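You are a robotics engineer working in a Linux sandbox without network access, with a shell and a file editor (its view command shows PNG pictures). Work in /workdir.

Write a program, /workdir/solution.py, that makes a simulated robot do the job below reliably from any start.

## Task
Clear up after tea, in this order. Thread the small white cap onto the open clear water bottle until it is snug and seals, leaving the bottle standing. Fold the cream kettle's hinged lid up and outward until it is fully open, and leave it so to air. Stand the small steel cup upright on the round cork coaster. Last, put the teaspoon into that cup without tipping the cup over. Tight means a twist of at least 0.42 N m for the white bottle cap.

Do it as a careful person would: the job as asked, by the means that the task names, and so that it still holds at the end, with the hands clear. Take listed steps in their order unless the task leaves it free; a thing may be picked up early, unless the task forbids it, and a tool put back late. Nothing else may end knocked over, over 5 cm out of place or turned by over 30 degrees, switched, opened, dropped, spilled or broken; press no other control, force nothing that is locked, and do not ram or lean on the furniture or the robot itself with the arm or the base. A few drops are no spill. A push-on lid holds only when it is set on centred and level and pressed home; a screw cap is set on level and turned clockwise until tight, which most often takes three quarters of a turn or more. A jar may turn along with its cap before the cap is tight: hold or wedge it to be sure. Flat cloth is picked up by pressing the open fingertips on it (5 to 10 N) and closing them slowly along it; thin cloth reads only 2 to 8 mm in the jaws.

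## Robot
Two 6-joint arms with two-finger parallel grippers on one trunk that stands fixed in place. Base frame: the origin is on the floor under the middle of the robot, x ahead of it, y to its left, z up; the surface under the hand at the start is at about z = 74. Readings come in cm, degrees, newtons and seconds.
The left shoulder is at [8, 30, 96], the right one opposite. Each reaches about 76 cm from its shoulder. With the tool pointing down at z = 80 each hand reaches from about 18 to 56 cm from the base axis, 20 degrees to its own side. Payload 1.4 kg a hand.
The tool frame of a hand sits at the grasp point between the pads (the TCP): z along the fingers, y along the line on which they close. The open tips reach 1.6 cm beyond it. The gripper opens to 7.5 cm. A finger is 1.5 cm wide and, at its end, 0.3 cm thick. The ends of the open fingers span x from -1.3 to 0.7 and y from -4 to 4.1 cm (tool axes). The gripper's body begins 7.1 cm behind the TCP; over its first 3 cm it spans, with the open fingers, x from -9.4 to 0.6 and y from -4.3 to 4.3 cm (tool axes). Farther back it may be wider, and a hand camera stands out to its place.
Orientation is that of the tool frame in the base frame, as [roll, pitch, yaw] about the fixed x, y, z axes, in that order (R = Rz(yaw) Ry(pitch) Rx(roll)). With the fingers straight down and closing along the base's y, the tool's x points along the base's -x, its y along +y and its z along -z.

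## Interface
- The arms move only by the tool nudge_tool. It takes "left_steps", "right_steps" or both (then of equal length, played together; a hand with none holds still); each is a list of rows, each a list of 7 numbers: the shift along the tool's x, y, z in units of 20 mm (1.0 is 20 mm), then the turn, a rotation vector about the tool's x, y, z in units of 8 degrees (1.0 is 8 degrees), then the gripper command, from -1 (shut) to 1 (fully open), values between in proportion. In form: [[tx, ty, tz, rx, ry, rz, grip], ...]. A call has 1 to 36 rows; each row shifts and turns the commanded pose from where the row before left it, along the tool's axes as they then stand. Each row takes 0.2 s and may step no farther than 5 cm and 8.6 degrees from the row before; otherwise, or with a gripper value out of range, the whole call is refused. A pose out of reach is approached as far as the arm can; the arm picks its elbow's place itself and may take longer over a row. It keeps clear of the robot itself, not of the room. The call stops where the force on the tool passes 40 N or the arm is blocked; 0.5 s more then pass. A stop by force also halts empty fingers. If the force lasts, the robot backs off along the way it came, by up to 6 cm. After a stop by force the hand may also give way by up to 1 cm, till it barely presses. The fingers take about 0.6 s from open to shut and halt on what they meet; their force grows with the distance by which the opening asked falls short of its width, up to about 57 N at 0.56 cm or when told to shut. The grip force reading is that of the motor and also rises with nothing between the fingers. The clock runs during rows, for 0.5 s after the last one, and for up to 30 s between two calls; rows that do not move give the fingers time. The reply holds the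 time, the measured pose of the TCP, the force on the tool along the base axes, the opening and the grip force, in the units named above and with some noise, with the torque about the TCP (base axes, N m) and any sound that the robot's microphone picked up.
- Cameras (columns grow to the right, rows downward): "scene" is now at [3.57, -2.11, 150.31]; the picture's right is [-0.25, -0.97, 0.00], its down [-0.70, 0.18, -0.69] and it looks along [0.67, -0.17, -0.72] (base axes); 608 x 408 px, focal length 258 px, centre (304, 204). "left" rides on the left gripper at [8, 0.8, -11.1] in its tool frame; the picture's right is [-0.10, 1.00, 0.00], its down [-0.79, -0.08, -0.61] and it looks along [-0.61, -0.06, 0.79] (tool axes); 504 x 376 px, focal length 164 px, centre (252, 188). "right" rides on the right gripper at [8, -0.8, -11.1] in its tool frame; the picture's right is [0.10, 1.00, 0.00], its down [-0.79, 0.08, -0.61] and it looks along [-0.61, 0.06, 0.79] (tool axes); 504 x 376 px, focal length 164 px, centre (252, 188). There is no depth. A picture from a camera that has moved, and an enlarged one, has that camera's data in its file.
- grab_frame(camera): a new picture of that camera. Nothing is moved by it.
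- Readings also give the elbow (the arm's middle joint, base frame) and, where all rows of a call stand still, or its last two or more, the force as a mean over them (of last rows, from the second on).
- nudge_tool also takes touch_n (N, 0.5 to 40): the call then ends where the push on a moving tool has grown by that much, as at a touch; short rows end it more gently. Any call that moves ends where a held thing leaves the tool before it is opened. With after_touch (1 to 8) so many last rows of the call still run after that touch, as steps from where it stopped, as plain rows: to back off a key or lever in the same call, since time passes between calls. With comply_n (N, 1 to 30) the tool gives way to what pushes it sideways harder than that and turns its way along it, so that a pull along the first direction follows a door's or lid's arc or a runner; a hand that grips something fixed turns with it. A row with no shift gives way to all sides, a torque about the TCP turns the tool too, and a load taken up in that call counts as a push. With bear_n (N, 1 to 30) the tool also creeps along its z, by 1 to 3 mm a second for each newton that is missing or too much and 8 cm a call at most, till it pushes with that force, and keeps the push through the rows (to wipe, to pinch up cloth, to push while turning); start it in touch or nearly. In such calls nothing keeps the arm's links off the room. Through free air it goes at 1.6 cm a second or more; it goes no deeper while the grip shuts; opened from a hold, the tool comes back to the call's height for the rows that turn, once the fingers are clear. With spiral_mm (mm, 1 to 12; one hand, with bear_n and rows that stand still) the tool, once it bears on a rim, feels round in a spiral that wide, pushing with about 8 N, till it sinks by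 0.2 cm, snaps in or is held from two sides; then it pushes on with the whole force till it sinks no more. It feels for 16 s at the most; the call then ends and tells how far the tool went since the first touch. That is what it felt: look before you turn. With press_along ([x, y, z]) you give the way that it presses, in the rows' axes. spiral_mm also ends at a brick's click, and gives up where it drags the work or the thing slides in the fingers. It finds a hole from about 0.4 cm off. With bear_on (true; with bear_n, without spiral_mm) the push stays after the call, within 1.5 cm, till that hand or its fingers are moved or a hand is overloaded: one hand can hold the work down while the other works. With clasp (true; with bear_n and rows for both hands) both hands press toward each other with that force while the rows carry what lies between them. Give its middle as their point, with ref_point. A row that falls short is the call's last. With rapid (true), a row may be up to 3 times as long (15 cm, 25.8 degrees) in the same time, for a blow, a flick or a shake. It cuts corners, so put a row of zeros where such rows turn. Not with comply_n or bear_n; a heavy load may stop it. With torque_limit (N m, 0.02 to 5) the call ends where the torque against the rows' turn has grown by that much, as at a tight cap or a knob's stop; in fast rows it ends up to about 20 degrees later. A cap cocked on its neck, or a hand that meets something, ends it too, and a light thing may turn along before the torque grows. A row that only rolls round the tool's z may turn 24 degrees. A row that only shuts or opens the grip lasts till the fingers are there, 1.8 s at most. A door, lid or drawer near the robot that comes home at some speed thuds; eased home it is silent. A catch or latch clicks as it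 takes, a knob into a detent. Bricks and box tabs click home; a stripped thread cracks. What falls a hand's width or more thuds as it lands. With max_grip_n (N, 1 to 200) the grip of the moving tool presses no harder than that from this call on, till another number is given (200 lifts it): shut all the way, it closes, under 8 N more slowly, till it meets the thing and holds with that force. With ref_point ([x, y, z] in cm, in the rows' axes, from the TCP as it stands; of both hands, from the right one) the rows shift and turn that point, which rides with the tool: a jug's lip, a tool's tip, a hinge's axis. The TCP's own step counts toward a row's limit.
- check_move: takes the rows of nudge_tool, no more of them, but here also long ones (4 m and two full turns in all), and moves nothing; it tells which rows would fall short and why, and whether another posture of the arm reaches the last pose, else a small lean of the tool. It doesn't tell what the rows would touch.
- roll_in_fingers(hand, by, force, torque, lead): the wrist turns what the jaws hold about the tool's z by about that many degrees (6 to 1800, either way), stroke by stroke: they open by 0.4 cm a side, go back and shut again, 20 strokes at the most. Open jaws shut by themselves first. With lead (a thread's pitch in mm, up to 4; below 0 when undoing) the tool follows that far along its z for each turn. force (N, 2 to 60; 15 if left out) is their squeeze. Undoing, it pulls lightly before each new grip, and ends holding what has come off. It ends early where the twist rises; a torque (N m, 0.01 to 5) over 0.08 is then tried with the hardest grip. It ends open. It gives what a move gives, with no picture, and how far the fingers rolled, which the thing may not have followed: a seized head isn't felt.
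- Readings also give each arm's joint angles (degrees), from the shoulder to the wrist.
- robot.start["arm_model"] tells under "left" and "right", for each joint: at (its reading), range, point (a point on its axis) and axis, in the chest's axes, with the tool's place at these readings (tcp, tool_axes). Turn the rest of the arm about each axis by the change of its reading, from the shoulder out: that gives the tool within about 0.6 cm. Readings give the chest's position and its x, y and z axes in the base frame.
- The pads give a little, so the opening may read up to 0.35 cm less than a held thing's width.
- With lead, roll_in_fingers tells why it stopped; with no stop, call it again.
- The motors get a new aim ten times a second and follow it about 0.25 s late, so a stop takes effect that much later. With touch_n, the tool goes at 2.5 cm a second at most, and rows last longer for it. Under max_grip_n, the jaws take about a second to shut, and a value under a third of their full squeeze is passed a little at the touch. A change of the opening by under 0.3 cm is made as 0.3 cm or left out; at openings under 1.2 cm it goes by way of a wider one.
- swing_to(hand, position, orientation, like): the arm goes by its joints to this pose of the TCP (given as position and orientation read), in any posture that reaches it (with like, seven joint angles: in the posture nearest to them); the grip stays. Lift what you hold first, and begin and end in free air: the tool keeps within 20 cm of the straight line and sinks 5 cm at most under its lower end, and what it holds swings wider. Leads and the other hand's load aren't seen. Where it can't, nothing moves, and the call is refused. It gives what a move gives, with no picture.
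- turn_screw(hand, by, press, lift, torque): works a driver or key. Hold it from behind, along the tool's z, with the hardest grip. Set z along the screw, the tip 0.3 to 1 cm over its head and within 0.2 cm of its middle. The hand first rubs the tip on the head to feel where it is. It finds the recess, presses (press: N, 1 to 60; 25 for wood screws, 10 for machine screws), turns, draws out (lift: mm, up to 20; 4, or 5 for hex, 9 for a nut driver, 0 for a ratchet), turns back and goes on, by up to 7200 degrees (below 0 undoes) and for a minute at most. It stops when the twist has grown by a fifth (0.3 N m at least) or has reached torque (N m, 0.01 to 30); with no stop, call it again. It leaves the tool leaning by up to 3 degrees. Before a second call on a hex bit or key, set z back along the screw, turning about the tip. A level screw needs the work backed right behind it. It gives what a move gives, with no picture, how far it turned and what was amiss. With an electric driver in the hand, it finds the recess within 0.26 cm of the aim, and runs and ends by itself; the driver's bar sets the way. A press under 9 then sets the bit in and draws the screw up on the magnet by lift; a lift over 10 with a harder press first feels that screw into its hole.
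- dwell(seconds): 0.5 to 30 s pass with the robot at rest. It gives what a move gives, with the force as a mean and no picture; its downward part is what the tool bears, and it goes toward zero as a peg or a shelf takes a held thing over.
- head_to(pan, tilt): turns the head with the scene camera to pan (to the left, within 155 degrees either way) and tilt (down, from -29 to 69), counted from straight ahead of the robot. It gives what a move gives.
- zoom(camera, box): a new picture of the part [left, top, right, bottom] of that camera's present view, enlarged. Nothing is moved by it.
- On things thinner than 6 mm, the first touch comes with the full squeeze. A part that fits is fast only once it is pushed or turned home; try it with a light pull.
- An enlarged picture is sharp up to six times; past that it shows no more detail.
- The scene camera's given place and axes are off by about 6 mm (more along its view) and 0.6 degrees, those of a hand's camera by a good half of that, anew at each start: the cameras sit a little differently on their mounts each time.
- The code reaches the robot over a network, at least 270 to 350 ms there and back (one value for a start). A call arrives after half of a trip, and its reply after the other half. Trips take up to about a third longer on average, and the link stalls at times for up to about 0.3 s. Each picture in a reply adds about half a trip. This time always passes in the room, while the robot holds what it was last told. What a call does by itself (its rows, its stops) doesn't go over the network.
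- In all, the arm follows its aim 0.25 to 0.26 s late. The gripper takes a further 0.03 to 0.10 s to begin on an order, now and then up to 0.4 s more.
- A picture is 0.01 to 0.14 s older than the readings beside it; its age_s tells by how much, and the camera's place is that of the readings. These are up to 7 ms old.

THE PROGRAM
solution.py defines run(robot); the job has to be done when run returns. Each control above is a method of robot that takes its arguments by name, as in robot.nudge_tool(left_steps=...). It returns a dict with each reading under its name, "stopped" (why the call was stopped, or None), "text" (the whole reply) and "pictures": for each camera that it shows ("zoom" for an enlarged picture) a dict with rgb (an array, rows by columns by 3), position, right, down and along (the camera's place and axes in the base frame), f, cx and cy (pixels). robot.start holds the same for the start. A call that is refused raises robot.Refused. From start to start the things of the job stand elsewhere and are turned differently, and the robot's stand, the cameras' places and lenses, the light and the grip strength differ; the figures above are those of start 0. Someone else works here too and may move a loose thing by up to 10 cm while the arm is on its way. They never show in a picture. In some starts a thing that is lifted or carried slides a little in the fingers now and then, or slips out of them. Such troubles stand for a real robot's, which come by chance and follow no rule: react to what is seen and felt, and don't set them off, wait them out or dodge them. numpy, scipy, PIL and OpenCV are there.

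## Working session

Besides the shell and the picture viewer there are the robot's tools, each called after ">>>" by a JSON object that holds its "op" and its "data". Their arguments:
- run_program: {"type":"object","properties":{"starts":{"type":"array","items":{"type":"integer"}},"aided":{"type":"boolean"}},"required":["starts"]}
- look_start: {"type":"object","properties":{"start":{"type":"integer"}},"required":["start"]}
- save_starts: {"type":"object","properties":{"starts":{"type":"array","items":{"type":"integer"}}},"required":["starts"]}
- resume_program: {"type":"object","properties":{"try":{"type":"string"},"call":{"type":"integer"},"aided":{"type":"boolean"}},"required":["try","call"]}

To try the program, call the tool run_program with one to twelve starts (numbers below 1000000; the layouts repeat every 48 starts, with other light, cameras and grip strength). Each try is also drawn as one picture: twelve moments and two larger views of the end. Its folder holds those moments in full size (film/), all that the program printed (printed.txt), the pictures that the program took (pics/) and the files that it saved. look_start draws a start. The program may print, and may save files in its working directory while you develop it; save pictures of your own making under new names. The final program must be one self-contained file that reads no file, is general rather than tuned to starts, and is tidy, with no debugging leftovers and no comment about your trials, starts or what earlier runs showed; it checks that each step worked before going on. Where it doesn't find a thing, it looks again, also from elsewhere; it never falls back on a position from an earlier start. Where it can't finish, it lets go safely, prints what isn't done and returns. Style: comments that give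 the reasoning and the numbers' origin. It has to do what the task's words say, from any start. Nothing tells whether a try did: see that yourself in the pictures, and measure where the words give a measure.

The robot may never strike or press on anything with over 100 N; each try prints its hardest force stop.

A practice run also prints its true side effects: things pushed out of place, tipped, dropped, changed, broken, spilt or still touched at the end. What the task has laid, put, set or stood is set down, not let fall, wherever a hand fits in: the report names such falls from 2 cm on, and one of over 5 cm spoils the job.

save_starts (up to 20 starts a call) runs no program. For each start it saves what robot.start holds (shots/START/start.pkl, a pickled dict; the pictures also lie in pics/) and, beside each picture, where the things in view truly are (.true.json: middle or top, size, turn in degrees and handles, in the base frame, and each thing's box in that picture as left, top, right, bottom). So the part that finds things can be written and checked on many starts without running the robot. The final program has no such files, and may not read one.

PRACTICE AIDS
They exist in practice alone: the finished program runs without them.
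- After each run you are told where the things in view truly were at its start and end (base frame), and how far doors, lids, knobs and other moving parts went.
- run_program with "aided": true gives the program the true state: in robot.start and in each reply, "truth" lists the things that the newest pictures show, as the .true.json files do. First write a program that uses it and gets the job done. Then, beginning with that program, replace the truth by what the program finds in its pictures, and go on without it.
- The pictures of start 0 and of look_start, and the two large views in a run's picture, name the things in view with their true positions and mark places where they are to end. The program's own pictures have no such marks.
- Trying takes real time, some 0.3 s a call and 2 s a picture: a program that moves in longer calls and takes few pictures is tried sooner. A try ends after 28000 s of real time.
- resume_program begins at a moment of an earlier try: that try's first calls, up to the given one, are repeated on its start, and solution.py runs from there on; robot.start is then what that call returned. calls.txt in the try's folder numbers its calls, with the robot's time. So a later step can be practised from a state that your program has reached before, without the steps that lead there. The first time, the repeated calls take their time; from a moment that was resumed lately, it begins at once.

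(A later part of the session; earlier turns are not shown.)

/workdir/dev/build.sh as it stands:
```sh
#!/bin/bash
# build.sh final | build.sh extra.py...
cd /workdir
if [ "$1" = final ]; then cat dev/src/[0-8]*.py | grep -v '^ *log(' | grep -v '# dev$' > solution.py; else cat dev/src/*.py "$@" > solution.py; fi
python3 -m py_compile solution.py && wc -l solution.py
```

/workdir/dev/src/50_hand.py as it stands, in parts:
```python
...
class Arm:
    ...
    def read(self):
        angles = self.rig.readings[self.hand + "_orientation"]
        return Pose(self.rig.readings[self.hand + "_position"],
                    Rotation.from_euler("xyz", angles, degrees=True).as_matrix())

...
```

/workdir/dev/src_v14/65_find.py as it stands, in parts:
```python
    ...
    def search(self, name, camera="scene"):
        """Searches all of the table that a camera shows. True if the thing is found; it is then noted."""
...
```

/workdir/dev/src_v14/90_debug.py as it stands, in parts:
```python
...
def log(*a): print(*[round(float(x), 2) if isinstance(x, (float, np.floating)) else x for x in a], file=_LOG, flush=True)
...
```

View /workdir/dev/v.png

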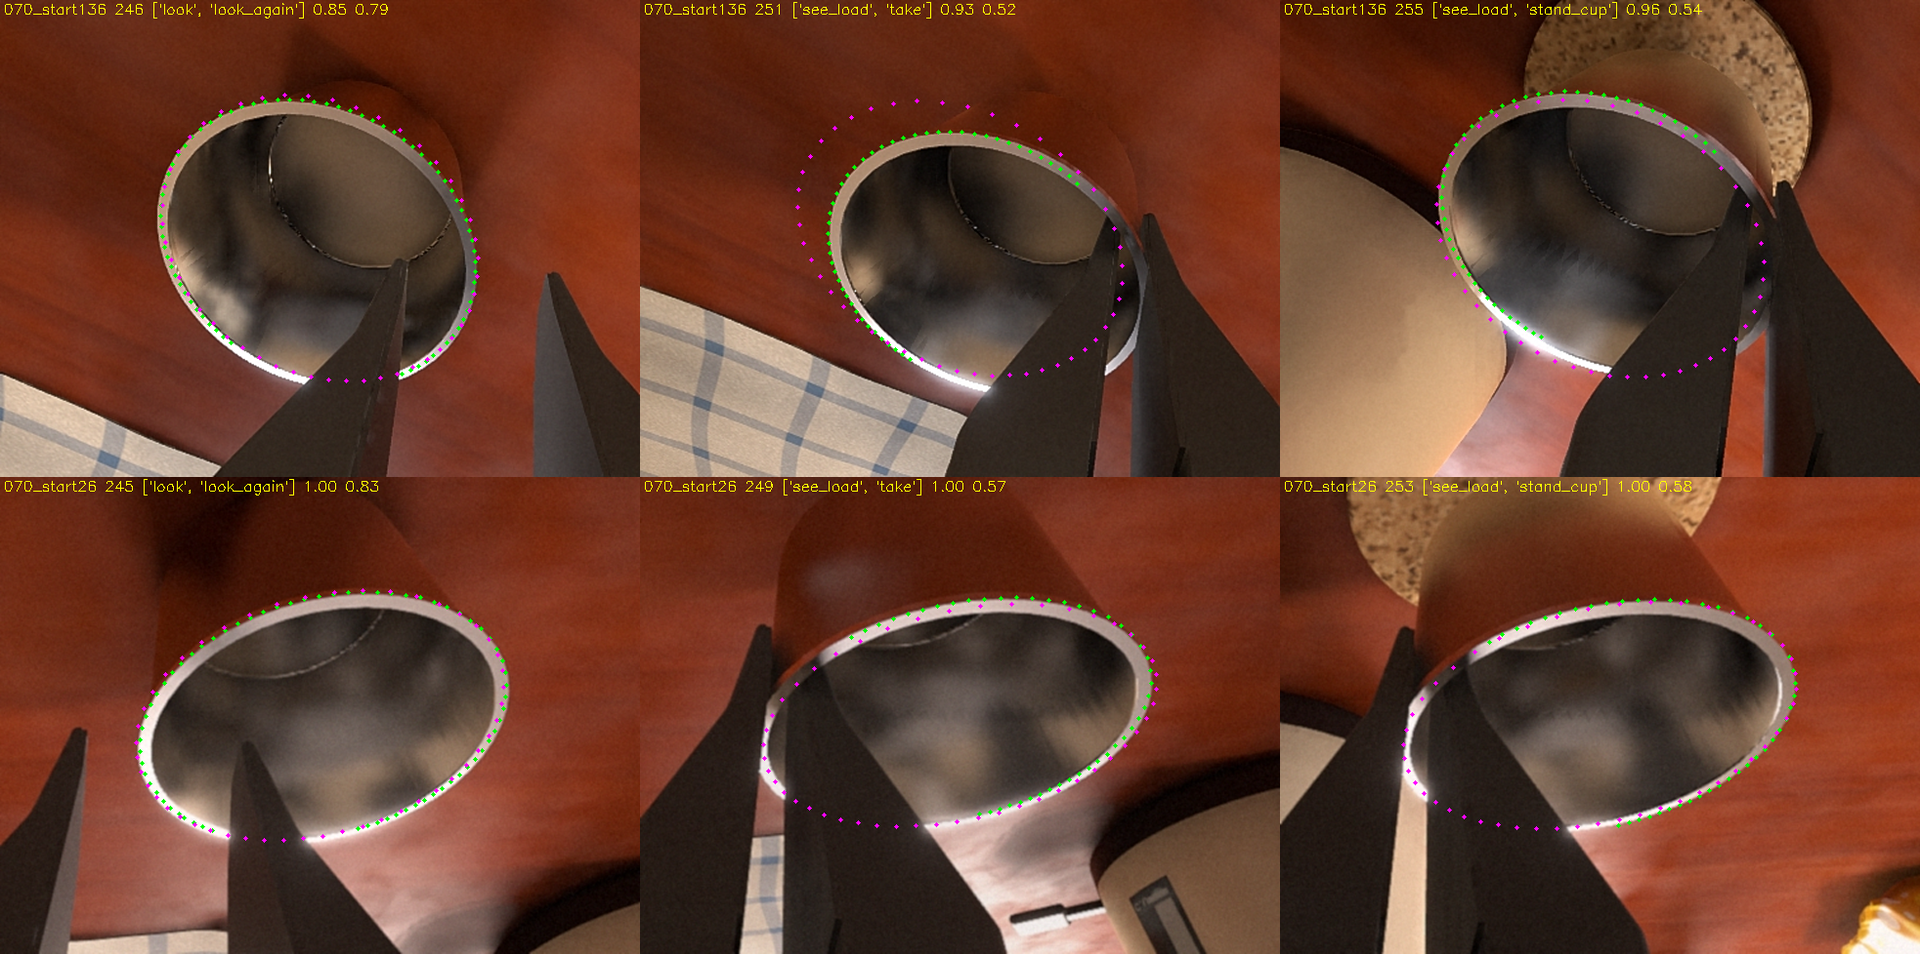

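```bash
cd /workdir && python3 - <<'E'
import re,glob,numpy as np
def vec(s): return np.array([float(x) for x in s.replace(',',' ').split()])
out=[]
for f in sorted(glob.glob('runs/0[4-7]*/log.txt')):
    if '044_' in f: continue
    L=open(f).read().split('\n')
    plan=None;ins=[];co=None
    for l in L:
        if l.startswith('cup plan'): plan=l.split()[2:7];ins=[]
        if l.startswith('spoon plan'): plan=None
        if not plan: continue
        if l.startswith('in hand cup'):
            b=re.findall(r'\[([-\d. e]+)\]',l); ins.append(vec(b[0]))
        if l.startswith('again coaster'):
            b=re.findall(r'\[([-\d. e]+)\]',l); co=vec(b[1])
            m=re.search(r'coaster:\[([^\]]*)\]',l); cot=m and vec(m.group(1))
        if l.startswith('spot cup') and len(ins)==2 and co is not None:
            b=re.findall(r'\[([-\d. e]+)\]',l); d=vec(b[0])-co
            m=re.search(r'steel cup:\[([^\]]*)\]',l)
            dt=vec(m.group(1))-cot if m and cot is not None else np.full(3,np.nan)
            h=np.radians(float(plan[1])+float(plan[4])); a=np.array([np.cos(h),np.sin(h),0]); s=np.array([-np.sin(h),np.cos(h),0])*float(plan[3])
            tot=ins[0]+ins[1]
            out.append([d@a,d@s,dt@a,dt@s,tot[0],tot[2],tot[4],float(plan[2]),d[0],d[1]])
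            plan=None
o=np.array(out); np.set_printoptions(precision=2,suppress=True,linewidth=150)
print(len(o)); print('cols: seen along, seen aside, true along, true aside, held x, held z, swing, lean, dx, dy')
print(np.nanmean(o,0)); print(np.nanstd(o,0))
print(np.corrcoef(o[:,[0,1,4,5,6,7]].T))
for k in (0,0.3,0.4): print(k,np.percentile(np.hypot(o[:,0]+k,o[:,1]),[50,90,100]))
print(o[np.argsort(o[:,0])][:8])
E
```

```text
62
cols: seen along, seen aside, true along, true aside, held x, held z, swing, lean, dx, dy
[-0.15  0.24 -0.27  0.29 -0.06  0.29  1.2   0.81 -0.22 -0.07]
[0.24 0.2  0.25 0.2  0.23 0.19 1.51 3.83 0.26 0.24]
[[ 1.   -0.49  0.6  -0.15  0.45 -0.12]
 [-0.49  1.   -0.5   0.49 -0.23 -0.23]
 [ 0.6  -0.5   1.   -0.43  0.73 -0.17]
 [-0.15  0.49 -0.43  1.   -0.1  -0.02]
 [ 0.45 -0.23  0.73 -0.1   1.   -0.31]
 [-0.12 -0.23 -0.17 -0.02 -0.31  1.  ]]
0 [0.34 0.66 1.1 ]
0.3 [0.4  0.56 0.94]
0.4 [0.46 0.64 0.9 ]
[[-0.69  0.86 -0.85  0.85 -0.84  0.82 -0.77  0.   -1.09  0.12]
 [-0.62  0.23   nan   nan -0.58  0.67 -2.89  0.   -0.38  0.54]
 [-0.56  0.38 -0.56  0.44 -0.31  0.16 -0.58  0.   -0.67  0.05]
 [-0.49  0.11 -0.6   0.2  -0.15  0.1  -2.1  15.   -0.49 -0.11]
 [-0.48  0.38   nan   nan -0.03  0.37  2.06  0.   -0.09 -0.61]
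 [-0.47  0.5  -0.57  0.57 -0.43  0.43 -0.83  0.   -0.69  0.02]
 [-0.47  0.53 -0.6   0.5  -0.2   0.25  0.09  0.   -0.47 -0.53]
 [-0.45  0.2  -0.65  0.28  0.02  0.24  2.78  0.   -0.49 -0.08]]
```

```bash
cd /workdir && dev/build.sh final && python3 dev/lint.py && cp solution.py dev/final_v15.py && cp -r dev/src dev/src_v15 && diff dev/final_v14.py dev/final_v15.py
```

```text
1806 solution.py
undefined []
1154c1154
< def take(rig, arm, name, grip, gap, widths, squeeze):
---
> def take(rig, arm, name, grip, gap, widths, squeeze, is_flat=False):
1162a1163,1164
>     if is_flat:  # from 3 mm up, the jaws would ride over it; so their ends rest on the table, with some 3 N
>         arm.slide(grip.shifted(-0.4 * UP), step=0.3)
1710c1712
<     take(rig, arm, "spoon", grip, 3.0, THIN, squeeze=25)
---
>     take(rig, arm, "spoon", grip, 3.0, THIN, squeeze=25, is_flat=True)
```

>>> {"op": "run_program", "data": {"starts": [42,43,44,45,46,47]}}

```text
start 42: the program ran to its end; ended at 501 s after 325 calls; force stops 0; side effects: none; picture: runs/071_start42/film.png
truly, at the start (base frame, cm): water bottle middle [52.9, 3.5, 82.9], turned 32.0 degrees; kettle lid middle [61.3, -10.2, 93.9], turned to -0.0 degrees (shut 0.0, open 82.0); steel cup middle [44.6, -35.5, 76.6], turned -77.0 degrees; coaster middle [33.6, -20.8, 74.3], turned -176.0 degrees; teaspoon middle [37.3, 0.8, 74.7], turned 29.0 degrees; white bottle cap middle [51.0, 15.7, 74.8], turned -180.0 degrees; kettle switch middle [66.5, -20.0, 76.2], turned to -0.0 degrees (shut 0.0, open 14.0); kettle middle [64.1, -10.3, 83.8], turned 0.0 degrees; battery middle [60.5, -51.0, 74.5], turned 90.0 degrees; battery middle [63.0, -51.0, 74.5], turned -100.0 degrees; used battery box middle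 [58.0, -60.5, 76.2], turned -180.0 degrees; wipe pack lid middle [74.5, 41.5, 79.0], turned to -0.0 degrees (shut 0.0, open 150.0); wet wipe pack middle [74.5, 41.5, 76.6], turned 112.0 degrees; drying cloth middle [77.9, -37.2, 74.1], its own corners [[88.5, -21.3, 74.2], [62.9, -26.3, 74.5], [67.7, -52.2, 74.1], [93.2, -47.1, 74.3]], 100% lying open
truly, at the end (base frame, cm): water bottle middle [53.1, 3.4, 82.9], turned 29.0 degrees; kettle lid middle [66.2, -10.1, 99.6], turned to 81.8 degrees (shut 0.0, open 82.0); steel cup middle [33.1, -21.2, 77.2], turned -77.0 degrees; coaster middle [33.6, -20.8, 74.3], turned -176.0 degrees; teaspoon middle [31.2, -18.9, 79.4], turned -44.0 degrees; battery middle [60.5, -51.0, 74.5], turned 90.0 degrees; white bottle cap middle [53.1, 3.4, 91.3], turned 125.0 degrees; used battery box middle [58.0, -60.5, 76.2], turned -180.0 degrees; battery middle [63.0, -51.0, 74.5], turned -100.0 degrees
truly, parts that move: kettle lid turns from 0 (shut) to 82 (open) degrees: -0 at the start, -0 to 82 on the way, 81.8 at the end; kettle switch turns from 0 (shut) to 14 (open) degrees: -0 at the start, -0 to -0 on the way, 0 at the end; wipe pack lid turns from 0 (shut) to 150 (open) degrees: -0 at the start, -0 to -0 on the way, -0 at the end
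All is done.

start 43: the program ran to its end; ended at 495 s after 320 calls; force stops 0; side effects: none; picture: runs/071_start43/film.png
truly, at the start (base frame, cm): water bottle middle [39.3, 7.3, 82.9], turned -60.0 degrees; kettle lid middle [62.8, -9.9, 93.9], turned to -0.0 degrees (shut 0.0, open 82.0); steel cup middle [48.3, -32.0, 76.6], turned -180.0 degrees; coaster middle [48.3, -15.0, 74.3], turned 0.0 degrees; teaspoon middle [33.5, -11.9, 74.7], turned -116.0 degrees; white bottle cap middle [52.5, 16.0, 74.8], turned -180.0 degrees; kettle switch middle [68.0, -19.7, 76.2], turned to -0.0 degrees (shut 0.0, open 14.0); kettle middle [65.6, -10.0, 83.8], turned 0.0 degrees; battery middle [65.5, -56.0, 74.5], turned 90.0 degrees; battery middle [68.0, -56.0, 74.5], turned -100.0 degrees; wipe pack lid middle [79.5, 36.5, 79.0], turned to -0.0 degrees (shut 0.0, open 150.0); wet wipe pack middle [79.5, 36.5, 76.6], turned 112.0 degrees; used battery box middle [63.0, -65.5, 76.2], turned -180.0 degrees
truly, at the end (base frame, cm): water bottle middle [39.1, 7.6, 82.9], turned -60.0 degrees; kettle lid middle [67.7, -9.9, 99.6], turned to 81.8 degrees (shut 0.0, open 82.0); steel cup middle [48.0, -15.1, 77.2], turned -179.0 degrees; coaster middle [48.3, -15.0, 74.3], turned 0.0 degrees; teaspoon middle [49.9, -17.3, 79.4], turned 133.0 degrees; white bottle cap middle [39.1, 7.6, 91.3], turned 47.0 degrees
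truly, parts that move: kettle lid turns from 0 (shut) to 82 (open) degrees: -0 at the start, -0 to 82 on the way, 81.8 at the end; kettle switch turns from 0 (shut) to 14 (open) degrees: -0 at the start, -0 to -0 on the way, 0 at the end; wipe pack lid turns from 0 (shut) to 150 (open) degrees: -0 at the start, -0 to -0 on the way, -0 at the end
Setback: the cup isn't where it was.
All is done.

start 44: the program ran to its end; ended at 475 s after 310 calls; force stops 0; side effects: none; picture: runs/071_start44/film.png
truly, at the start (base frame, cm): water bottle middle [38.6, 7.3, 82.9], turned -149.0 degrees; kettle lid middle [65.4, -9.9, 93.9], turned to -0.0 degrees (shut 0.0, open 82.0); steel cup middle [57.6, -34.6, 76.6], turned 148.0 degrees; coaster middle [49.0, -6.2, 74.3], turned 18.0 degrees; teaspoon middle [37.6, -22.9, 74.7], turned -86.0 degrees; white bottle cap middle [55.1, 16.0, 74.8], turned -180.0 degrees; kettle switch middle [70.6, -19.7, 76.2], turned to -0.0 degrees (shut 0.0, open 14.0); kettle middle [68.2, -10.0, 83.8], turned 0.0 degrees; battery middle [60.5, -56.0, 74.5], turned 90.0 degrees; wipe pack lid middle [74.5, 36.5, 79.0], turned to -0.0 degrees (shut 0.0, open 150.0); wet wipe pack middle [74.5, 36.5, 76.6], turned 112.0 degrees; battery middle [63.0, -56.0, 74.5], turned -100.0 degrees; used battery box middle [58.0, -65.5, 76.2], turned -180.0 degrees; drying cloth middle [77.9, -42.2, 74.1], its own corners [[88.5, -26.3, 74.2], [62.9, -31.3, 74.5], [67.7, -57.2, 74.1], [93.2, -52.1, 74.3]], 100% lying open
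truly, at the end (base frame, cm): water bottle middle [38.5, 7.6, 82.9], turned -149.0 degrees; kettle lid middle [70.2, -9.7, 99.6], turned to 81.9 degrees (shut 0.0, open 82.0); steel cup middle [48.2, -6.8, 77.2], turned 165.0 degrees; coaster middle [49.0, -6.2, 74.3], turned 18.0 degrees; teaspoon middle [48.9, -4.0, 79.4], turned -107.0 degrees; white bottle cap middle [38.5, 7.6, 91.3], turned 65.0 degrees; battery middle [60.5, -56.0, 74.5], turned 90.0 degrees
truly, parts that move: kettle lid turns from 0 (shut) to 82 (open) degrees: -0 at the start, -0 to 82 on the way, 81.9 at the end; kettle switch turns from 0 (shut) to 14 (open) degrees: -0 at the start, -0 to -0 on the way, 0 at the end; wipe pack lid turns from 0 (shut) to 150 (open) degrees: -0 at the start, -0 to -0 on the way, -0 at the end
All is done.

start 45: the program ran to its end; ended at 496 s after 338 calls; force stops 0; side effects: none; picture: runs/071_start45/film.png
truly, at the start (base frame, cm): water bottle middle [51.3, 2.0, 82.9], turned -129.0 degrees; kettle lid middle [69.9, -9.9, 93.9], turned to -0.0 degrees (shut 0.0, open 82.0); steel cup middle [51.2, -29.5, 76.6], turned 22.0 degrees; coaster middle [53.9, -13.7, 74.3], turned -23.0 degrees; teaspoon middle [34.4, -8.2, 74.7], turned 136.0 degrees; white bottle cap middle [59.6, 16.0, 74.8], turned -180.0 degrees; battery middle [60.5, -56.0, 74.5], turned 90.0 degrees; wipe pack lid middle [74.5, 36.5, 79.0], turned to -0.0 degrees (shut 0.0, open 150.0); wet wipe pack middle [74.5, 36.5, 76.6], turned 112.0 degrees; battery middle [63.0, -56.0, 74.5], turned -100.0 degrees; kettle middle [72.7, -10.0, 83.8], turned 0.0 degrees; kettle switch middle [75.1, -19.7, 76.2], turned to -0.0 degrees (shut 0.0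, open 14.0); used battery box middle [58.0, -65.5, 76.2], turned -180.0 degrees; drying cloth middle [77.9, -42.2, 74.1], its own corners [[88.5, -26.3, 74.2], [62.9, -31.3, 74.5], [67.7, -57.2, 74.1], [93.2, -52.1, 74.3]], 100% lying open
truly, at the end (base frame, cm): water bottle middle [51.5, 2.1, 82.9], turned -132.0 degrees; kettle lid middle [74.9, -10.0, 99.6], turned to 81.9 degrees (shut 0.0, open 82.0); steel cup middle [53.4, -13.8, 77.2], turned 20.0 degrees; coaster middle [53.9, -13.7, 74.3], turned -24.0 degrees; teaspoon middle [55.5, -15.8, 79.4], turned 134.0 degrees; white bottle cap middle [51.5, 2.1, 91.3], turned 100.0 degrees
truly, parts that move: kettle lid turns from 0 (shut) to 82 (open) degrees: -0 at the start, -0 to 82 on the way, 81.9 at the end; wipe pack lid turns from 0 (shut) to 150 (open) degrees: -0 at the start, -0 to -0 on the way, -0 at the end; kettle switch turns from 0 (shut) to 14 (open) degrees: -0 at the start, -0 to -0 on the way, 0 at the end
Setback: the cup isn't where it was.
All is done.

start 46: the program ran to its end; ended at 509 s after 329 calls; force stops 1, the hardest at 40 N; side effects: none; picture: runs/071_start46/film.png
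truly, at the start (base frame, cm): water bottle middle [46.0, 18.7, 82.9], turned -62.0 degrees; kettle lid middle [71.3, -5.6, 93.9], turned to -0.0 degrees (shut 0.0, open 82.0); steel cup middle [42.1, -22.9, 76.6], turned 73.0 degrees; coaster middle [53.1, -5.2, 74.3], turned 70.0 degrees; teaspoon middle [43.0, -8.1, 74.7], turned -92.0 degrees; white bottle cap middle [61.0, 20.3, 74.8], turned -180.0 degrees; kettle switch middle [76.5, -15.4, 76.2], turned to -0.0 degrees (shut 0.0, open 14.0); kettle middle [74.1, -5.7, 83.8], turned 0.0 degrees
truly, at the end (base frame, cm): water bottle middle [46.2, 18.6, 82.9], turned -64.0 degrees; kettle lid middle [76.1, -5.5, 99.6], turned to 81.8 degrees (shut 0.0, open 82.0); steel cup middle [52.5, -5.3, 77.2], turned 71.0 degrees; coaster middle [53.1, -5.2, 74.3], turned 70.0 degrees; teaspoon middle [53.1, -2.4, 79.4], turned -107.0 degrees; white bottle cap middle [46.2, 18.6, 91.3], turned 139.0 degrees
truly, parts that move: kettle lid turns from 0 (shut) to 82 (open) degrees: -0 at the start, -0 to 82 on the way, 81.8 at the end; kettle switch turns from 0 (shut) to 14 (open) degrees: -0 at the start, -0 to -0 on the way, 0 at the end; wipe pack lid turns from 0 (shut) to 150 (open) degrees: -0 at the start, -0 to -0 on the way, -0 at the end
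All is done.

start 47: the program ran to its end; ended at 558 s after 365 calls; force stops 0; side effects: none; picture: runs/071_start47/film.png
truly, at the start (base frame, cm): water bottle middle [36.8, 17.0, 82.9], turned 16.0 degrees; kettle lid middle [61.3, -3.5, 93.9], turned to -0.0 degrees (shut 0.0, open 82.0); steel cup middle [46.4, -21.4, 76.6], turned -48.0 degrees; coaster middle [45.0, -4.6, 74.3], turned 87.0 degrees; teaspoon middle [29.7, -8.2, 74.7], turned -74.0 degrees; white bottle cap middle [51.0, 22.4, 74.8], turned -180.0 degrees; kettle switch middle [66.5, -13.3, 76.2], turned to -0.0 degrees (shut 0.0, open 14.0); battery middle [60.5, -56.0, 74.5], turned 90.0 degrees; kettle middle [64.1, -3.6, 83.8], turned 0.0 degrees; wipe pack lid middle [74.5, 36.5, 79.0], turned to -0.0 degrees (shut 0.0, open 150.0); battery middle [63.0, -56.0, 74.5], turned -100.0 degrees; wet wipe pack middle [74.5, 36.5, 76.6], turned 112.0 degrees; used battery box middle [58.0, -65.5, 76.2], turned -180.0 degrees; drying cloth middle [77.9, -42.2, 74.1], its own corners [[88.5, -26.3, 74.2], [62.9, -31.3, 74.5], [67.7, -57.2, 74.1], [93.2, -52.1, 74.3]], 100% lying open
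truly, at the end (base frame, cm): water bottle middle [37.0, 17.1, 82.9], turned 20.0 degrees; kettle lid middle [66.1, -3.2, 99.6], turned to 81.8 degrees (shut 0.0, open 82.0); steel cup middle [44.4, -4.2, 77.2], turned -32.0 degrees; coaster middle [45.0, -4.6, 74.3], turned 87.0 degrees; teaspoon middle [45.3, -1.4, 79.4], turned -107.0 degrees; white bottle cap middle [37.0, 17.1, 91.3], turned 178.0 degrees; battery middle [60.5, -56.0, 74.5], turned 90.0 degrees
truly, parts that move: kettle lid turns from 0 (shut) to 82 (open) degrees: -0 at the start, -0 to 82 on the way, 81.8 at the end; kettle switch turns from 0 (shut) to 14 (open) degrees: -0 at the start, -0 to -0 on the way, 0 at the end; wipe pack lid turns from 0 (shut) to 150 (open) degrees: -0 at the start, -0 to -0 on the way, -0 at the end
Setback: the spoon slipped out of the fingers.
All is done.
```

View /workdir/runs/071_start46/film.png

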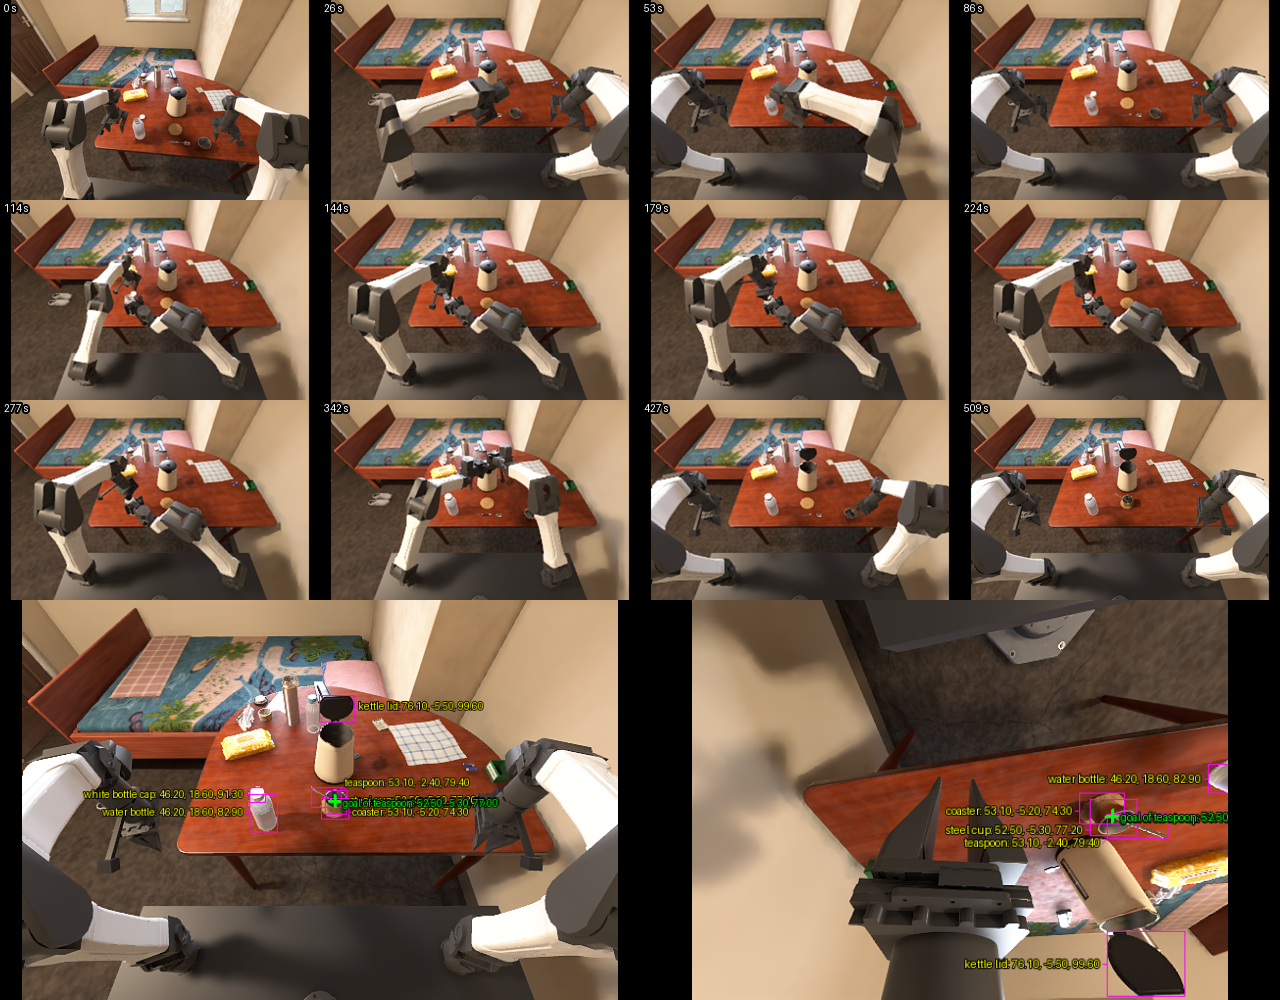

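```bash
cd /workdir && grep -v "zoom\|grab_frame" runs/071_start46/calls.txt | awk '{printf "%s:%s:%s ", $1,$2,substr($4,1,2); if (NF>4) printf "[%s] ", $0}' | fold -w 220; echo; cat dev/src/75_kettle.py
```

```text
1:2.1:nu 2:4.4:nu 3:6.6:nu 4:8.9:nu 5:10.4:he 10:15.3:nu 12:19.5:nu 14:23.2:nu 16:25.8:nu 18:29.0:nu 20:34.5:nu 22:38.0:nu 24:41.2:nu 26:45.4:nu 27:46.5:nu 29:50.2:nu 31:52.7:nu 33:55.9:nu 35:61.4:nu 37:65.0:nu 57:85.7:n
u 58:93.6:nu 60:95.6:nu 64:98.4:nu 65:99.5:nu 66:100.5:nu 67:102.8:nu 68:104.0:nu 69:105.8:nu 71:107.6:nu 72:114.0:nu 73:115.1:nu 74:116.4:nu 75:117.5:nu 78:119.9:nu 79:121.0:nu 80:122.1:nu 81:123.1:nu 84:126.0:nu 85:127
.2:nu 86:128.2:nu 87:129.9:nu 88:131.5:nu 90:136.0:nu 92:137.8:nu 93:138.8:nu 94:140.3:nu 95:142.1:nu 96:143.7:nu 97:145.4:nu 98:147.1:nu 99:148.4:dw 100:150.1:dw 101:151.8:nu 102:152.9:nu 103:154.5:nu 104:155.8:nu 105:1
56.9:nu 106:158.3:nu 107:160.0:nu 108:161.5:nu 109:162.9:nu 110:164.4:nu 111:165.9:nu 112:167.4:nu 113:168.8:nu 114:170.3:nu 115:171.7:nu 116:173.2:nu 117:174.7:nu 118:176.1:nu 119:177.6:nu 120:179.0:nu 121:180.6:nu 122:
181.7:nu 123:182.7:nu 124:184.0:nu 125:189.2:nu 126:190.3:nu 127:191.3:nu 128:192.4:nu 129:193.8:nu 130:195.5:nu 131:196.9:nu 132:198.4:nu 133:199.9:nu 134:201.4:nu 135:202.8:nu 136:204.3:nu 137:205.7:nu 138:207.2:nu 139
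:208.7:nu 140:210.1:nu 141:211.6:nu 142:213.0:nu 143:214.5:nu 144:216.0:nu 145:217.0:nu 146:218.3:nu 147:223.5:nu 148:224.6:nu 149:225.7:nu 150:227.3:nu 151:228.9:nu 152:230.4:nu 153:231.9:nu 154:233.3:nu 155:234.8:nu 15
6:236.3:nu 157:237.7:nu 158:239.2:nu 159:240.7:nu 160:242.1:nu 161:243.6:nu 162:245.1:nu 163:246.5:nu 164:248.0:nu 165:249.4:nu 166:250.5:nu 167:251.5:nu 168:252.6:nu 169:257.9:nu 170:259.0:nu 171:260.1:nu 172:261.5:nu 1
73:263.1:nu 174:264.6:nu 175:266.1:nu 176:267.6:nu 177:269.0:nu 178:270.6:nu 179:272.1:nu 180:273.6:nu 181:274.9:nu 182:276.1:nu 183:277.2:nu 184:278.4:nu 185:279.7:nu 186:280.7:nu 187:281.7:nu 188:283.2:nu 189:284.8:nu 
190:285.9:nu 191:287.1:nu 192:289.4:nu 193:290.5:nu 194:291.8:nu 195:294.3:nu 196:298.2:nu 197:306.2:nu 208:313.5:nu 209:320.2:nu 210:321.2:nu 212:324.3:nu 213:325.5:nu 214:327.8:nu 215:334.4:nu 216:336.9:nu 217:338.6:nu
 218:340.8:nu 219:342.1:nu 220:344.4:nu 221:345.7:nu 222:348.2:nu 223:349.4:nu 224:351.7:nu 225:352.9:nu 226:355.2:nu 227:356.4:nu 228:358.7:nu 229:360.1:nu 230:362.4:nu 231:363.6:nu 232:366.0:nu 233:367.1:nu 234:369.6:n
u 235:370.8:nu 236:373.0:nu 237:376.3:nu 238:377.3:nu 239:379.4:nu 240:380.8:nu 241:381.9:nu 242:384.4:nu 243:385.5:nu 244:386.8:nu 245:389.2:nu 246:390.6:nu 247:392.5:nu 248:393.6:nu 249:394.6:nu 250:395.7:nu 251:398.6:
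nu 252:400.8:nu 253:404.9:nu 254:407.4:nu 255:414.2:nu 256:419.1:nu 263:424.7:nu 264:427.0:nu 267:429.6:nu 270:432.3:nu 271:433.4:nu 272:436.3:nu 273:438.0:nu 275:443.0:nu 279:445.9:nu 280:446.9:nu 281:448.0:nu 282:449.1
:nu 283:450.4:dw 284:451.5:sw 285:452.6:nu 286:454.5:nu 287:455.5:nu 288:456.8:nu 289:459.3:nu 292:464.9:nu 299:469.4:nu 300:475.1:nu 303:477.6:nu 306:480.6:nu 307:481.6:nu 308:483.7:nu 309:485.4:nu 311:489.3:nu 315:492.
9:nu 316:495.6:nu 317:496.6:nu 318:497.9:nu 319:500.1:nu 320:504.8:nu 


# ---------------------------------------------------------------------------- step 2: the kettle

LID_OPEN = 82.0
RIM = 19.6  # the height of the spout's rim
LID_PLATE = np.maximum(ring(5.7, 0, -6.2), [-10.5, -9, 0])  # in the lid's frame: a disc with a straight front edge
LOWER_FACE, TIP_TOP = np.array([0.65, 0, 0.3]), np.array([-0.8, 0, 1.6])  # on the shut fingers, in tool axes


def lid_frame(kettle, angle):
    """The lid's frame, with its origin on the hinge."""
    return kettle.pose @ Pose(HINGE, about(1, angle))


def on_knob(kettle, heading, lean, angle=0.0):
    """The grip on the knob at a lid angle. The knob pivots between the pads, so the hand keeps its lean."""
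    lid = lid_frame(kettle, angle)
    return placing([-0.5, 0, 0.3], lid.at(KNOB - HINGE + 0.1 * UP), lid.R @ aim(heading, lean) @ about(1, -angle))


def on_spout(kettle, side, heading, lean):
    """Shut fingers that lie across the rim of the spout's left or right wall, clear of the lid."""
    return kettle.pose @ placing(LOWER_FACE, [-6.9, 1.7 * side, RIM], aim(heading, lean))


def under_lid(kettle, side, heading, lean, depth):
    """Shut fingers that reach in over the rim, `depth` past the lid's front edge."""
    return kettle.pose @ placing(TIP_TOP, [-3.6, 2.6 * side, RIM + 2.3] + depth * level(heading), aim(heading, lean))


def on_underside(kettle, heading, lean, angle):
    """Shut fingertips on the lid's underside at a lid angle; off its middle line, they would swivel the kettle."""
    return placing(TIP_TOP, lid_frame(kettle, angle).at([-7.0, 0, -1.05]), kettle.pose.R @ aim(heading, lean))


def plan_lid(rig):
    """The hand that works the lid, its helper, and a heading and lean for each of their four parts."""
    kettle = rig.things["kettle"]
    arm = min(rig.arms.values(), key=lambda arm: np.linalg.norm(kettle.p - ARM_BASE[arm.hand]))
    helper, side = rig.arms[OTHER[arm.hand]], SIDE[arm.hand]
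    far = (np.full((1, 3), 1e3), np.zeros(1))  # stands for another arm that is out of the way

    def choose(who, what, poses, gap, other_arm, liked, costs, least_lean=58):
        """The best heading (counted toward the hand's inner side) and lean; `costs` are per degree from `liked`."""
        inward, lean = grid(range(-20, 76, 5), range(least_lean, 92, 4))
        heading = -SIDE[who.hand] * inward
        way = poses(heading, lean)
        margin = np.min([who.margin(pose, gap=gap, touch=["kettle"], other_arm=other_arm) for pose in way], 0)
        k = best_of(margin, np.abs(np.column_stack([inward, lean]) - liked) @ costs + who.stretch(*way), what)
        log(what, who.hand, heading[k], lean[k], margin[k].round(2))
        return heading[k], lean[k]

    def lifting(*how):
        return [on_knob(kettle, *how, angle) for angle in (0, 30)]

    def pressing(*how):
        return [on_spout(kettle, -side, *how)]

    def propping(*how):
        return [under_lid(kettle, -side, *how, depth) for depth in (-2, 2)]

    def pushing(*how):
        return [under_lid(kettle, side, *how, 2)] + [on_underside(kettle, *how, angle) for angle in (50, 90)]

    knob = choose(arm, "take the knob", lifting, 5.0, far, (35, 70), (0.02, 0.03))
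    shut, raised = (arm.balls(arm.joints(on_knob(kettle, *knob, angle)), gap=2.3) for angle in (0, 28))
    press = choose(helper, "hold the kettle down", pressing, 0.0, shut, (45, 78), (0.01, 0.02))
    prop = choose(helper, "prop the lid", propping, 0.0, raised, (40, 86), (0.01, 0.03))
    push = choose(arm, "push the lid up", pushing, 0.0, far, (25, 82), (0.01, 0.03), least_lean=78)
    return arm, helper, knob, press, prop, push


def tug_lid(arm, helper, knob, spout):
    """Frees the lid from its catch, which may take more than the kettle weighs: the helper holds the kettle down.

    The arm is a soft spring out here, and a steady pull would fling it up when the catch gives.
    So it tugs, a little harder each time, and falls back to 3 N. True if the lid came up.
    With the kettle's own 15 N, a press of 17 N outweighs any catch; much more would count as a blocked arm.
    """
    q, helper_q = arm.joints(knob), helper.joints(spout)
    height, press = arm.pose.p[2], 0.0

    def press_with(force):
        steps = int(abs(force - press) / 1.5) + 2
        if helper.send([helper.pushing(helper_q, -f * UP) for f in np.linspace(press, force, steps)[1:]]):
            raise Setback("the kettle can't be held down")
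        return force

    for pull in np.arange(6, 33, 2.0):
        press = press_with(min(0.8 * pull, 17.0))
        tug = np.r_[np.linspace(3, pull, 5)[1:], np.linspace(pull, 3, 4)[1:]]
        stopped = arm.send([arm.pushing(q, f * UP) for f in tug], rapid=True)
        log("tug", pull, arm.pose.p[2] - height, arm.gap, stopped)
        if stopped or arm.gap < 1.5:
            raise Setback("the knob slipped from the fingers")
        if arm.pose.p[2] > height + 1.8:
            break
    press_with(0.0)
    helper.slide(spout.shifted(0.8 * UP))
    return arm.pose.p[2] > height + 1.0


def lift_lid(rig, arm, helper, knob, press, prop):
    """Lifts the lid by its knob till the helper's fingers fit under it, and leaves it lying on them."""
    side = SIDE[arm.hand]
    grip = on_knob(rig.things["kettle"], *knob)
    arm.jaws(5.0)
    arm.travel(grip.shifted(UP - 4 * grip.R[:, 2]))
    look_again(rig, "kettle", ["scene"], ways=SHIFTED)  # the hand hides the handle, which shows the turn
    kettle = rig.things["kettle"]
    grip, spout = on_knob(kettle, *knob), on_spout(kettle, -side, *press)
    arm.engaged = True
    arm.reach(grip, step=0.6, within=0.25)
    arm.jaws(0, squeeze=HARDEST)
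    if not 1.7 < arm.gap < 2.8:
        raise Setback("the knob isn't between the fingers")
    helper.jaws(0)
    helper.travel(spout.shifted(1.5 * UP - 4 * spout.R[:, 2]))
    helper.engaged = True
    helper.reach(spout.shifted(0.6 * UP), step=0.6, within=0.25)
    if not tug_lid(arm, helper, grip, spout):
        raise Setback("the kettle's lid doesn't give")
    arm.slide(*[on_knob(kettle, *knob, angle) for angle in (20, 24, 28)], step=0.6)
    helper.reach(under_lid(kettle, -side, *prop, -2.5), within=0.3)
    helper.slide(under_lid(kettle, -side, *prop, 2), step=0.6)
    arm.withdraw(5.0)


def see_lid(rig):
    """The lid's angle, by the dark plate that the head sees above a raised lid's hinge; 0 if there is none."""
    kettle = rig.locate("kettle")
    view = rig.close_up("scene", kettle.pose.at(lathe((8, 18), (8, 32))))
    angles, turns = grid(range(62, 92, 2), range(-14, 15, 2))  # the work may have turned the kettle a little
    scores = []
    for angle, turn in zip(angles, turns):
        lid = lid_frame(kettle, angle).swung(kettle.p, about(2, turn))
        points, normals = outline(view, [lid.at(LID_PLATE)], 0.3)
        inside, outside = (sample(view.tint[..., 2], view.project(points + way * normals)) for way in (-0.3, 0.3))
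        scores.append(ramp(outside - inside, 0, 0.6).mean())
    log("lid", angles[np.argmax(scores)], max(scores), tr("kettle", "kettle lid"))
    return angles[np.argmax(scores)] * (max(scores) > 0.55)  # a raised lid scores about 0.9, a shut one 0.3


def open_kettle(rig):
    """One hand lifts the lid by its knob, the other props it, and the first pushes it up from below.

    The hand can't follow the knob all the way: it ends up behind the lid, out of reach. Short of
    about 70 degrees the lid would fall shut again.
    """
    rig.spot("kettle")
    is_shut = see_lid(rig) == 0
    arm, helper, knob, press, prop, push = plan_lid(rig)
    if is_shut:
        lift_lid(rig, arm, helper, knob, press, prop)
    kettle, side = rig.things["kettle"], SIDE[arm.hand]
    arm.jaws(0)
    (arm.reach if is_shut else arm.travel)(under_lid(kettle, side, *push, -3.5))
    arm.engaged = True
    arm.slide(under_lid(kettle, side, *push, 2), step=0.6)
    if is_shut:
        helper.withdraw()
    kettle.shape = OPEN_KETTLE
    # The 5 degrees past the lid's stop are taken up by the soft joints.
    arm.slide(*[on_underside(kettle, *push, angle) for angle in np.linspace(40, LID_OPEN + 5, 12)], step=0.6)
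    arm.withdraw()


def is_open(rig):
    seen_open = see_lid(rig) >= LID_OPEN - 6  # the sight is good to some 3 degrees
    rig.things["kettle"].shape = OPEN_KETTLE if seen_open else KETTLE
    return seen_open
```

```bash
cd /workdir && sed -n 128,300p dev/src/70_bottle.py; grep -n "def call" -A22 dev/src/60_rig.py
```

```text
    log("seat", end, arm.pose.at(arm.load.held.p) - mouth)
    if has_dropped():
        return True
    arm.slide(over(1.3), step=0.6)
    return False


def set_cap_on(rig, heading, lean, first):
    """Brings the cap onto the neck. It has about 1 mm of play, less than the sight's error, so it has to be felt on.

    In circles wider than a few millimetres it only sticks to the rim; so it is lifted and tried a little aside.
    """
    arm, mouth = rig.arms["left"], rig.things["bottle"].p + BOTTLE_HEIGHT * UP
    take(rig, arm, "cap", pinch(rig.things["cap"].p + 0.2 * UP, heading, lean), 6.5, CAP_WIDTHS, squeeze=45)
    arm.travel(arm.load.upright(mouth + 2 * UP, first))
    see_load(rig, arm)
    if not any(feel_onto_neck(arm, mouth + offset, first) for offset in NECK_SEARCH):
        raise Setback("the cap doesn't go over the neck")
    arm.load, rig.cap, rig.cap_turn = None, "on", 0.0
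    rig.things["bottle"].shape = CAPPED_BOTTLE
    arm.let_go(CAP_GAP)


def stroke(rig, lean, start, end):
    """Takes the cap at the heading `start` and turns it toward `end`. Returns the turn, and whether it got tight.

    The twist rises by up to 0.1 N m a degree once the cap is home, and from about 1.1 N m the cap would roll
    out of the fingers. So it is read after each piece of the stroke, and the pieces shrink as it nears its mark.
    """
    arm = rig.arms["left"]

    def sweep(start, end, step, up=0.0):
        headings = np.linspace(start, end, int(abs(end - start) / step) + 2)
        return arm.joints(on_cap(rig, headings, lean).shifted(up * UP))

    # The open hand goes back a little higher: a moving arm may sag by 1 cm, onto the bottle's shoulder.
    arm.glide(sweep(heading_of(arm.pose.R), start, 6, up=1.2))
    arm.reach(on_cap(rig, start, lean).shifted(0.15 * UP))  # coming down, the joints run that much over
    arm.jaws(0, squeeze=45)
    if arm.gap < CAP_WIDTHS[0]:
        rig.cap = "off"
        raise Setback("the cap isn't on the neck")
    way, heading, twist = np.sign(end - start), start, 0.0
    push = [0, 0, -3, 0, 0, 0] if way < 0 else None  # 3 N help the thread to take
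    while (end - heading) * way > 1 and twist < CAP_TWIST + 0.15 * (way > 0):
        piece = way * min(max((CAP_TWIST + 0.2 - twist) / 0.1, 2), abs(end - heading))
        if arm.follow(sweep(heading, heading + piece, 3)[1:], push=push):
            raise Setback("the left hand lost its hold on the cap")
        heading, twist = heading + piece, -way * arm.torque[2]
    turn = abs(wrap(heading_of(arm.pose.R) - start))
    log("stroke", way, turn, twist, arm.pose.p - on_cap(rig, heading_of(arm.pose.R), lean).p, arm.gap, tr("water bottle", "white bottle cap"))
    arm.let_go(CAP_GAP)
    return turn, twist >= CAP_TWIST


def tighten(rig, lean, first, last):
    """Turns the cap clockwise till it is tight. One high twist may be a snag, so the next grip has to meet it, too."""
    was_tight = False
    while rig.cap_turn < 900:
        # A high twist pulls the right hand round toward the sweep's start, so the next grip keeps away from there.
        turn, is_tight = stroke(rig, lean, min(first, last + 60) if was_tight else first, last)
        if is_tight and was_tight and turn < 35:
            return
        rig.cap_turn, was_tight = rig.cap_turn + turn, is_tight
    rig.cap_turn = 0.0
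    raise Setback("the cap turns without getting tight")


def cap_bottle(rig):
    """The right hand holds the bottle; the left one sets the cap on and screws it tight."""
    arm = rig.arms["left"]
    rig.locate("bottle")
    if rig.cap == "off":
        try:
            rig.locate("cap")
        except Setback:
            rig.cap = "on"  # having slipped, it may lie on the neck; the fingers will tell
            raise
    grip, (heading, lean, first, last) = plan_hold(rig)
    hold_bottle(rig, grip)
    if rig.cap == "off":
        set_cap_on(rig, heading, lean, first)
    else:
        arm.jaws(CAP_GAP)
        arm.travel(on_cap(rig, first, lean).shifted(3.2 * UP))
        arm.engaged = True
    # The thread is some 450 degrees long. A cap that jams much sooner may sit cocked, and is started anew.
    tighten(rig, lean, first, last)
    if rig.cap_turn < 400:
        for _ in range(int(rig.cap_turn / (first - last)) + 2):
            stroke(rig, lean, last, first)
        rig.cap_turn = 0.0
        tighten(rig, lean, first, last)
    rig.cap = "tight"
    arm.withdraw()


def is_capped(rig):
    """The cap was felt to be tight, and the bottle is seen standing."""
    return rig.cap == "tight" and rig.locate("bottle").is_there
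18:    def call(self, name, **arguments):
19-        try:
20-            reply = getattr(self.robot, name)(**arguments)
21-        except self.robot.Refused as refusal:
22-            raise Setback(f"the robot refused {name}: {refusal}") from refusal
23-        if "left_position" in reply:
24-            self.readings = reply
25-        return reply
26-
27-    def picture(self, camera, box=None):
28-        """A new view with its true pose, and with the arms masked."""
29-        if box is None:
30-            view = self.whole[camera] = View(self.call("grab_frame", camera=camera)["pictures"][camera])
31-        else:
32-            view = View(self.call("zoom", camera=camera, box=[float(edge) for edge in box])["pictures"]["zoom"])
33-            view.wood_tint = view.wood_tint if view.wood_seen else self.whole[camera].wood_tint
34-        if camera == "scene":
35-            view.pose = view.given.corrected(self.head_error)
36-        else:
37-            view.pose = self.arms[camera].camera(self.arms[camera].q)
38-        for hand, arm in self.arms.items():
39-            view.hide_hand(arm.pose, arm.gap)
40-            if hand != camera:
```

```bash
cd /workdir && cat > solution.py <<'E'
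def run(robot):
    s = robot.start
    print(s.get("stopped"), {k: s[k] for k in s if k.endswith(("force", "gap", "torque"))})
E
```

```text
(no output)
```

>>> {"op": "resume_program", "data": {"try": "071_start46", "call": 197}}

```text
start 46: the program ran to its end; ended at 307 s after 0 calls; force stops 1, the hardest at 40 N; side effects: none; picture: runs/072_start46/film.png
truly, at the start (base frame, cm): water bottle middle [46.0, 18.7, 82.9], turned -62.0 degrees; kettle lid middle [71.3, -5.6, 93.9], turned to -0.0 degrees (shut 0.0, open 82.0); steel cup middle [42.1, -22.9, 76.6], turned 73.0 degrees; coaster middle [53.1, -5.2, 74.3], turned 70.0 degrees; teaspoon middle [43.0, -8.1, 74.7], turned -92.0 degrees; white bottle cap middle [61.0, 20.3, 74.8], turned -180.0 degrees; kettle switch middle [76.5, -15.4, 76.2], turned to -0.0 degrees (shut 0.0, open 14.0); kettle middle [74.1, -5.7, 83.8], turned 0.0 degrees
truly, at the end (base frame, cm): water bottle middle [46.0, 18.7, 82.9], turned -66.0 degrees; kettle lid middle [71.3, -5.6, 93.9], turned to -0.0 degrees (shut 0.0, open 82.0); steel cup middle [41.8, -32.6, 76.6], turned 75.0 degrees; coaster middle [53.1, -5.2, 74.3], turned 70.0 degrees; teaspoon middle [43.0, -8.1, 74.7], turned -92.0 degrees; white bottle cap middle [46.0, 18.7, 91.3], turned 137.0 degrees
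truly, parts that move: kettle lid turns from 0 (shut) to 82 (open) degrees: -0 at the start, -0 to -0 on the way, -0 at the end; kettle switch turns from 0 (shut) to 14 (open) degrees: -0 at the start, -0 to -0 on the way, -0 at the end; wipe pack lid turns from 0 (shut) to 150 (open) degrees: -0 at the start, -0 to -0 on the way, -0 at the end
None {'left_force': [1.6, -0.2, 1.6], 'left_ft_torque': [-0.04, -0.02, -0.04], 'left_finger_gap': 5.59, 'left_finger_force': 0.0, 'right_force': [3.8, -1.3, -0.2], 'right_ft_torque': [-0.06, 0.04, -0.01], 'right_finger_gap': 7.47, 'right_finger_force': 0.0}
```

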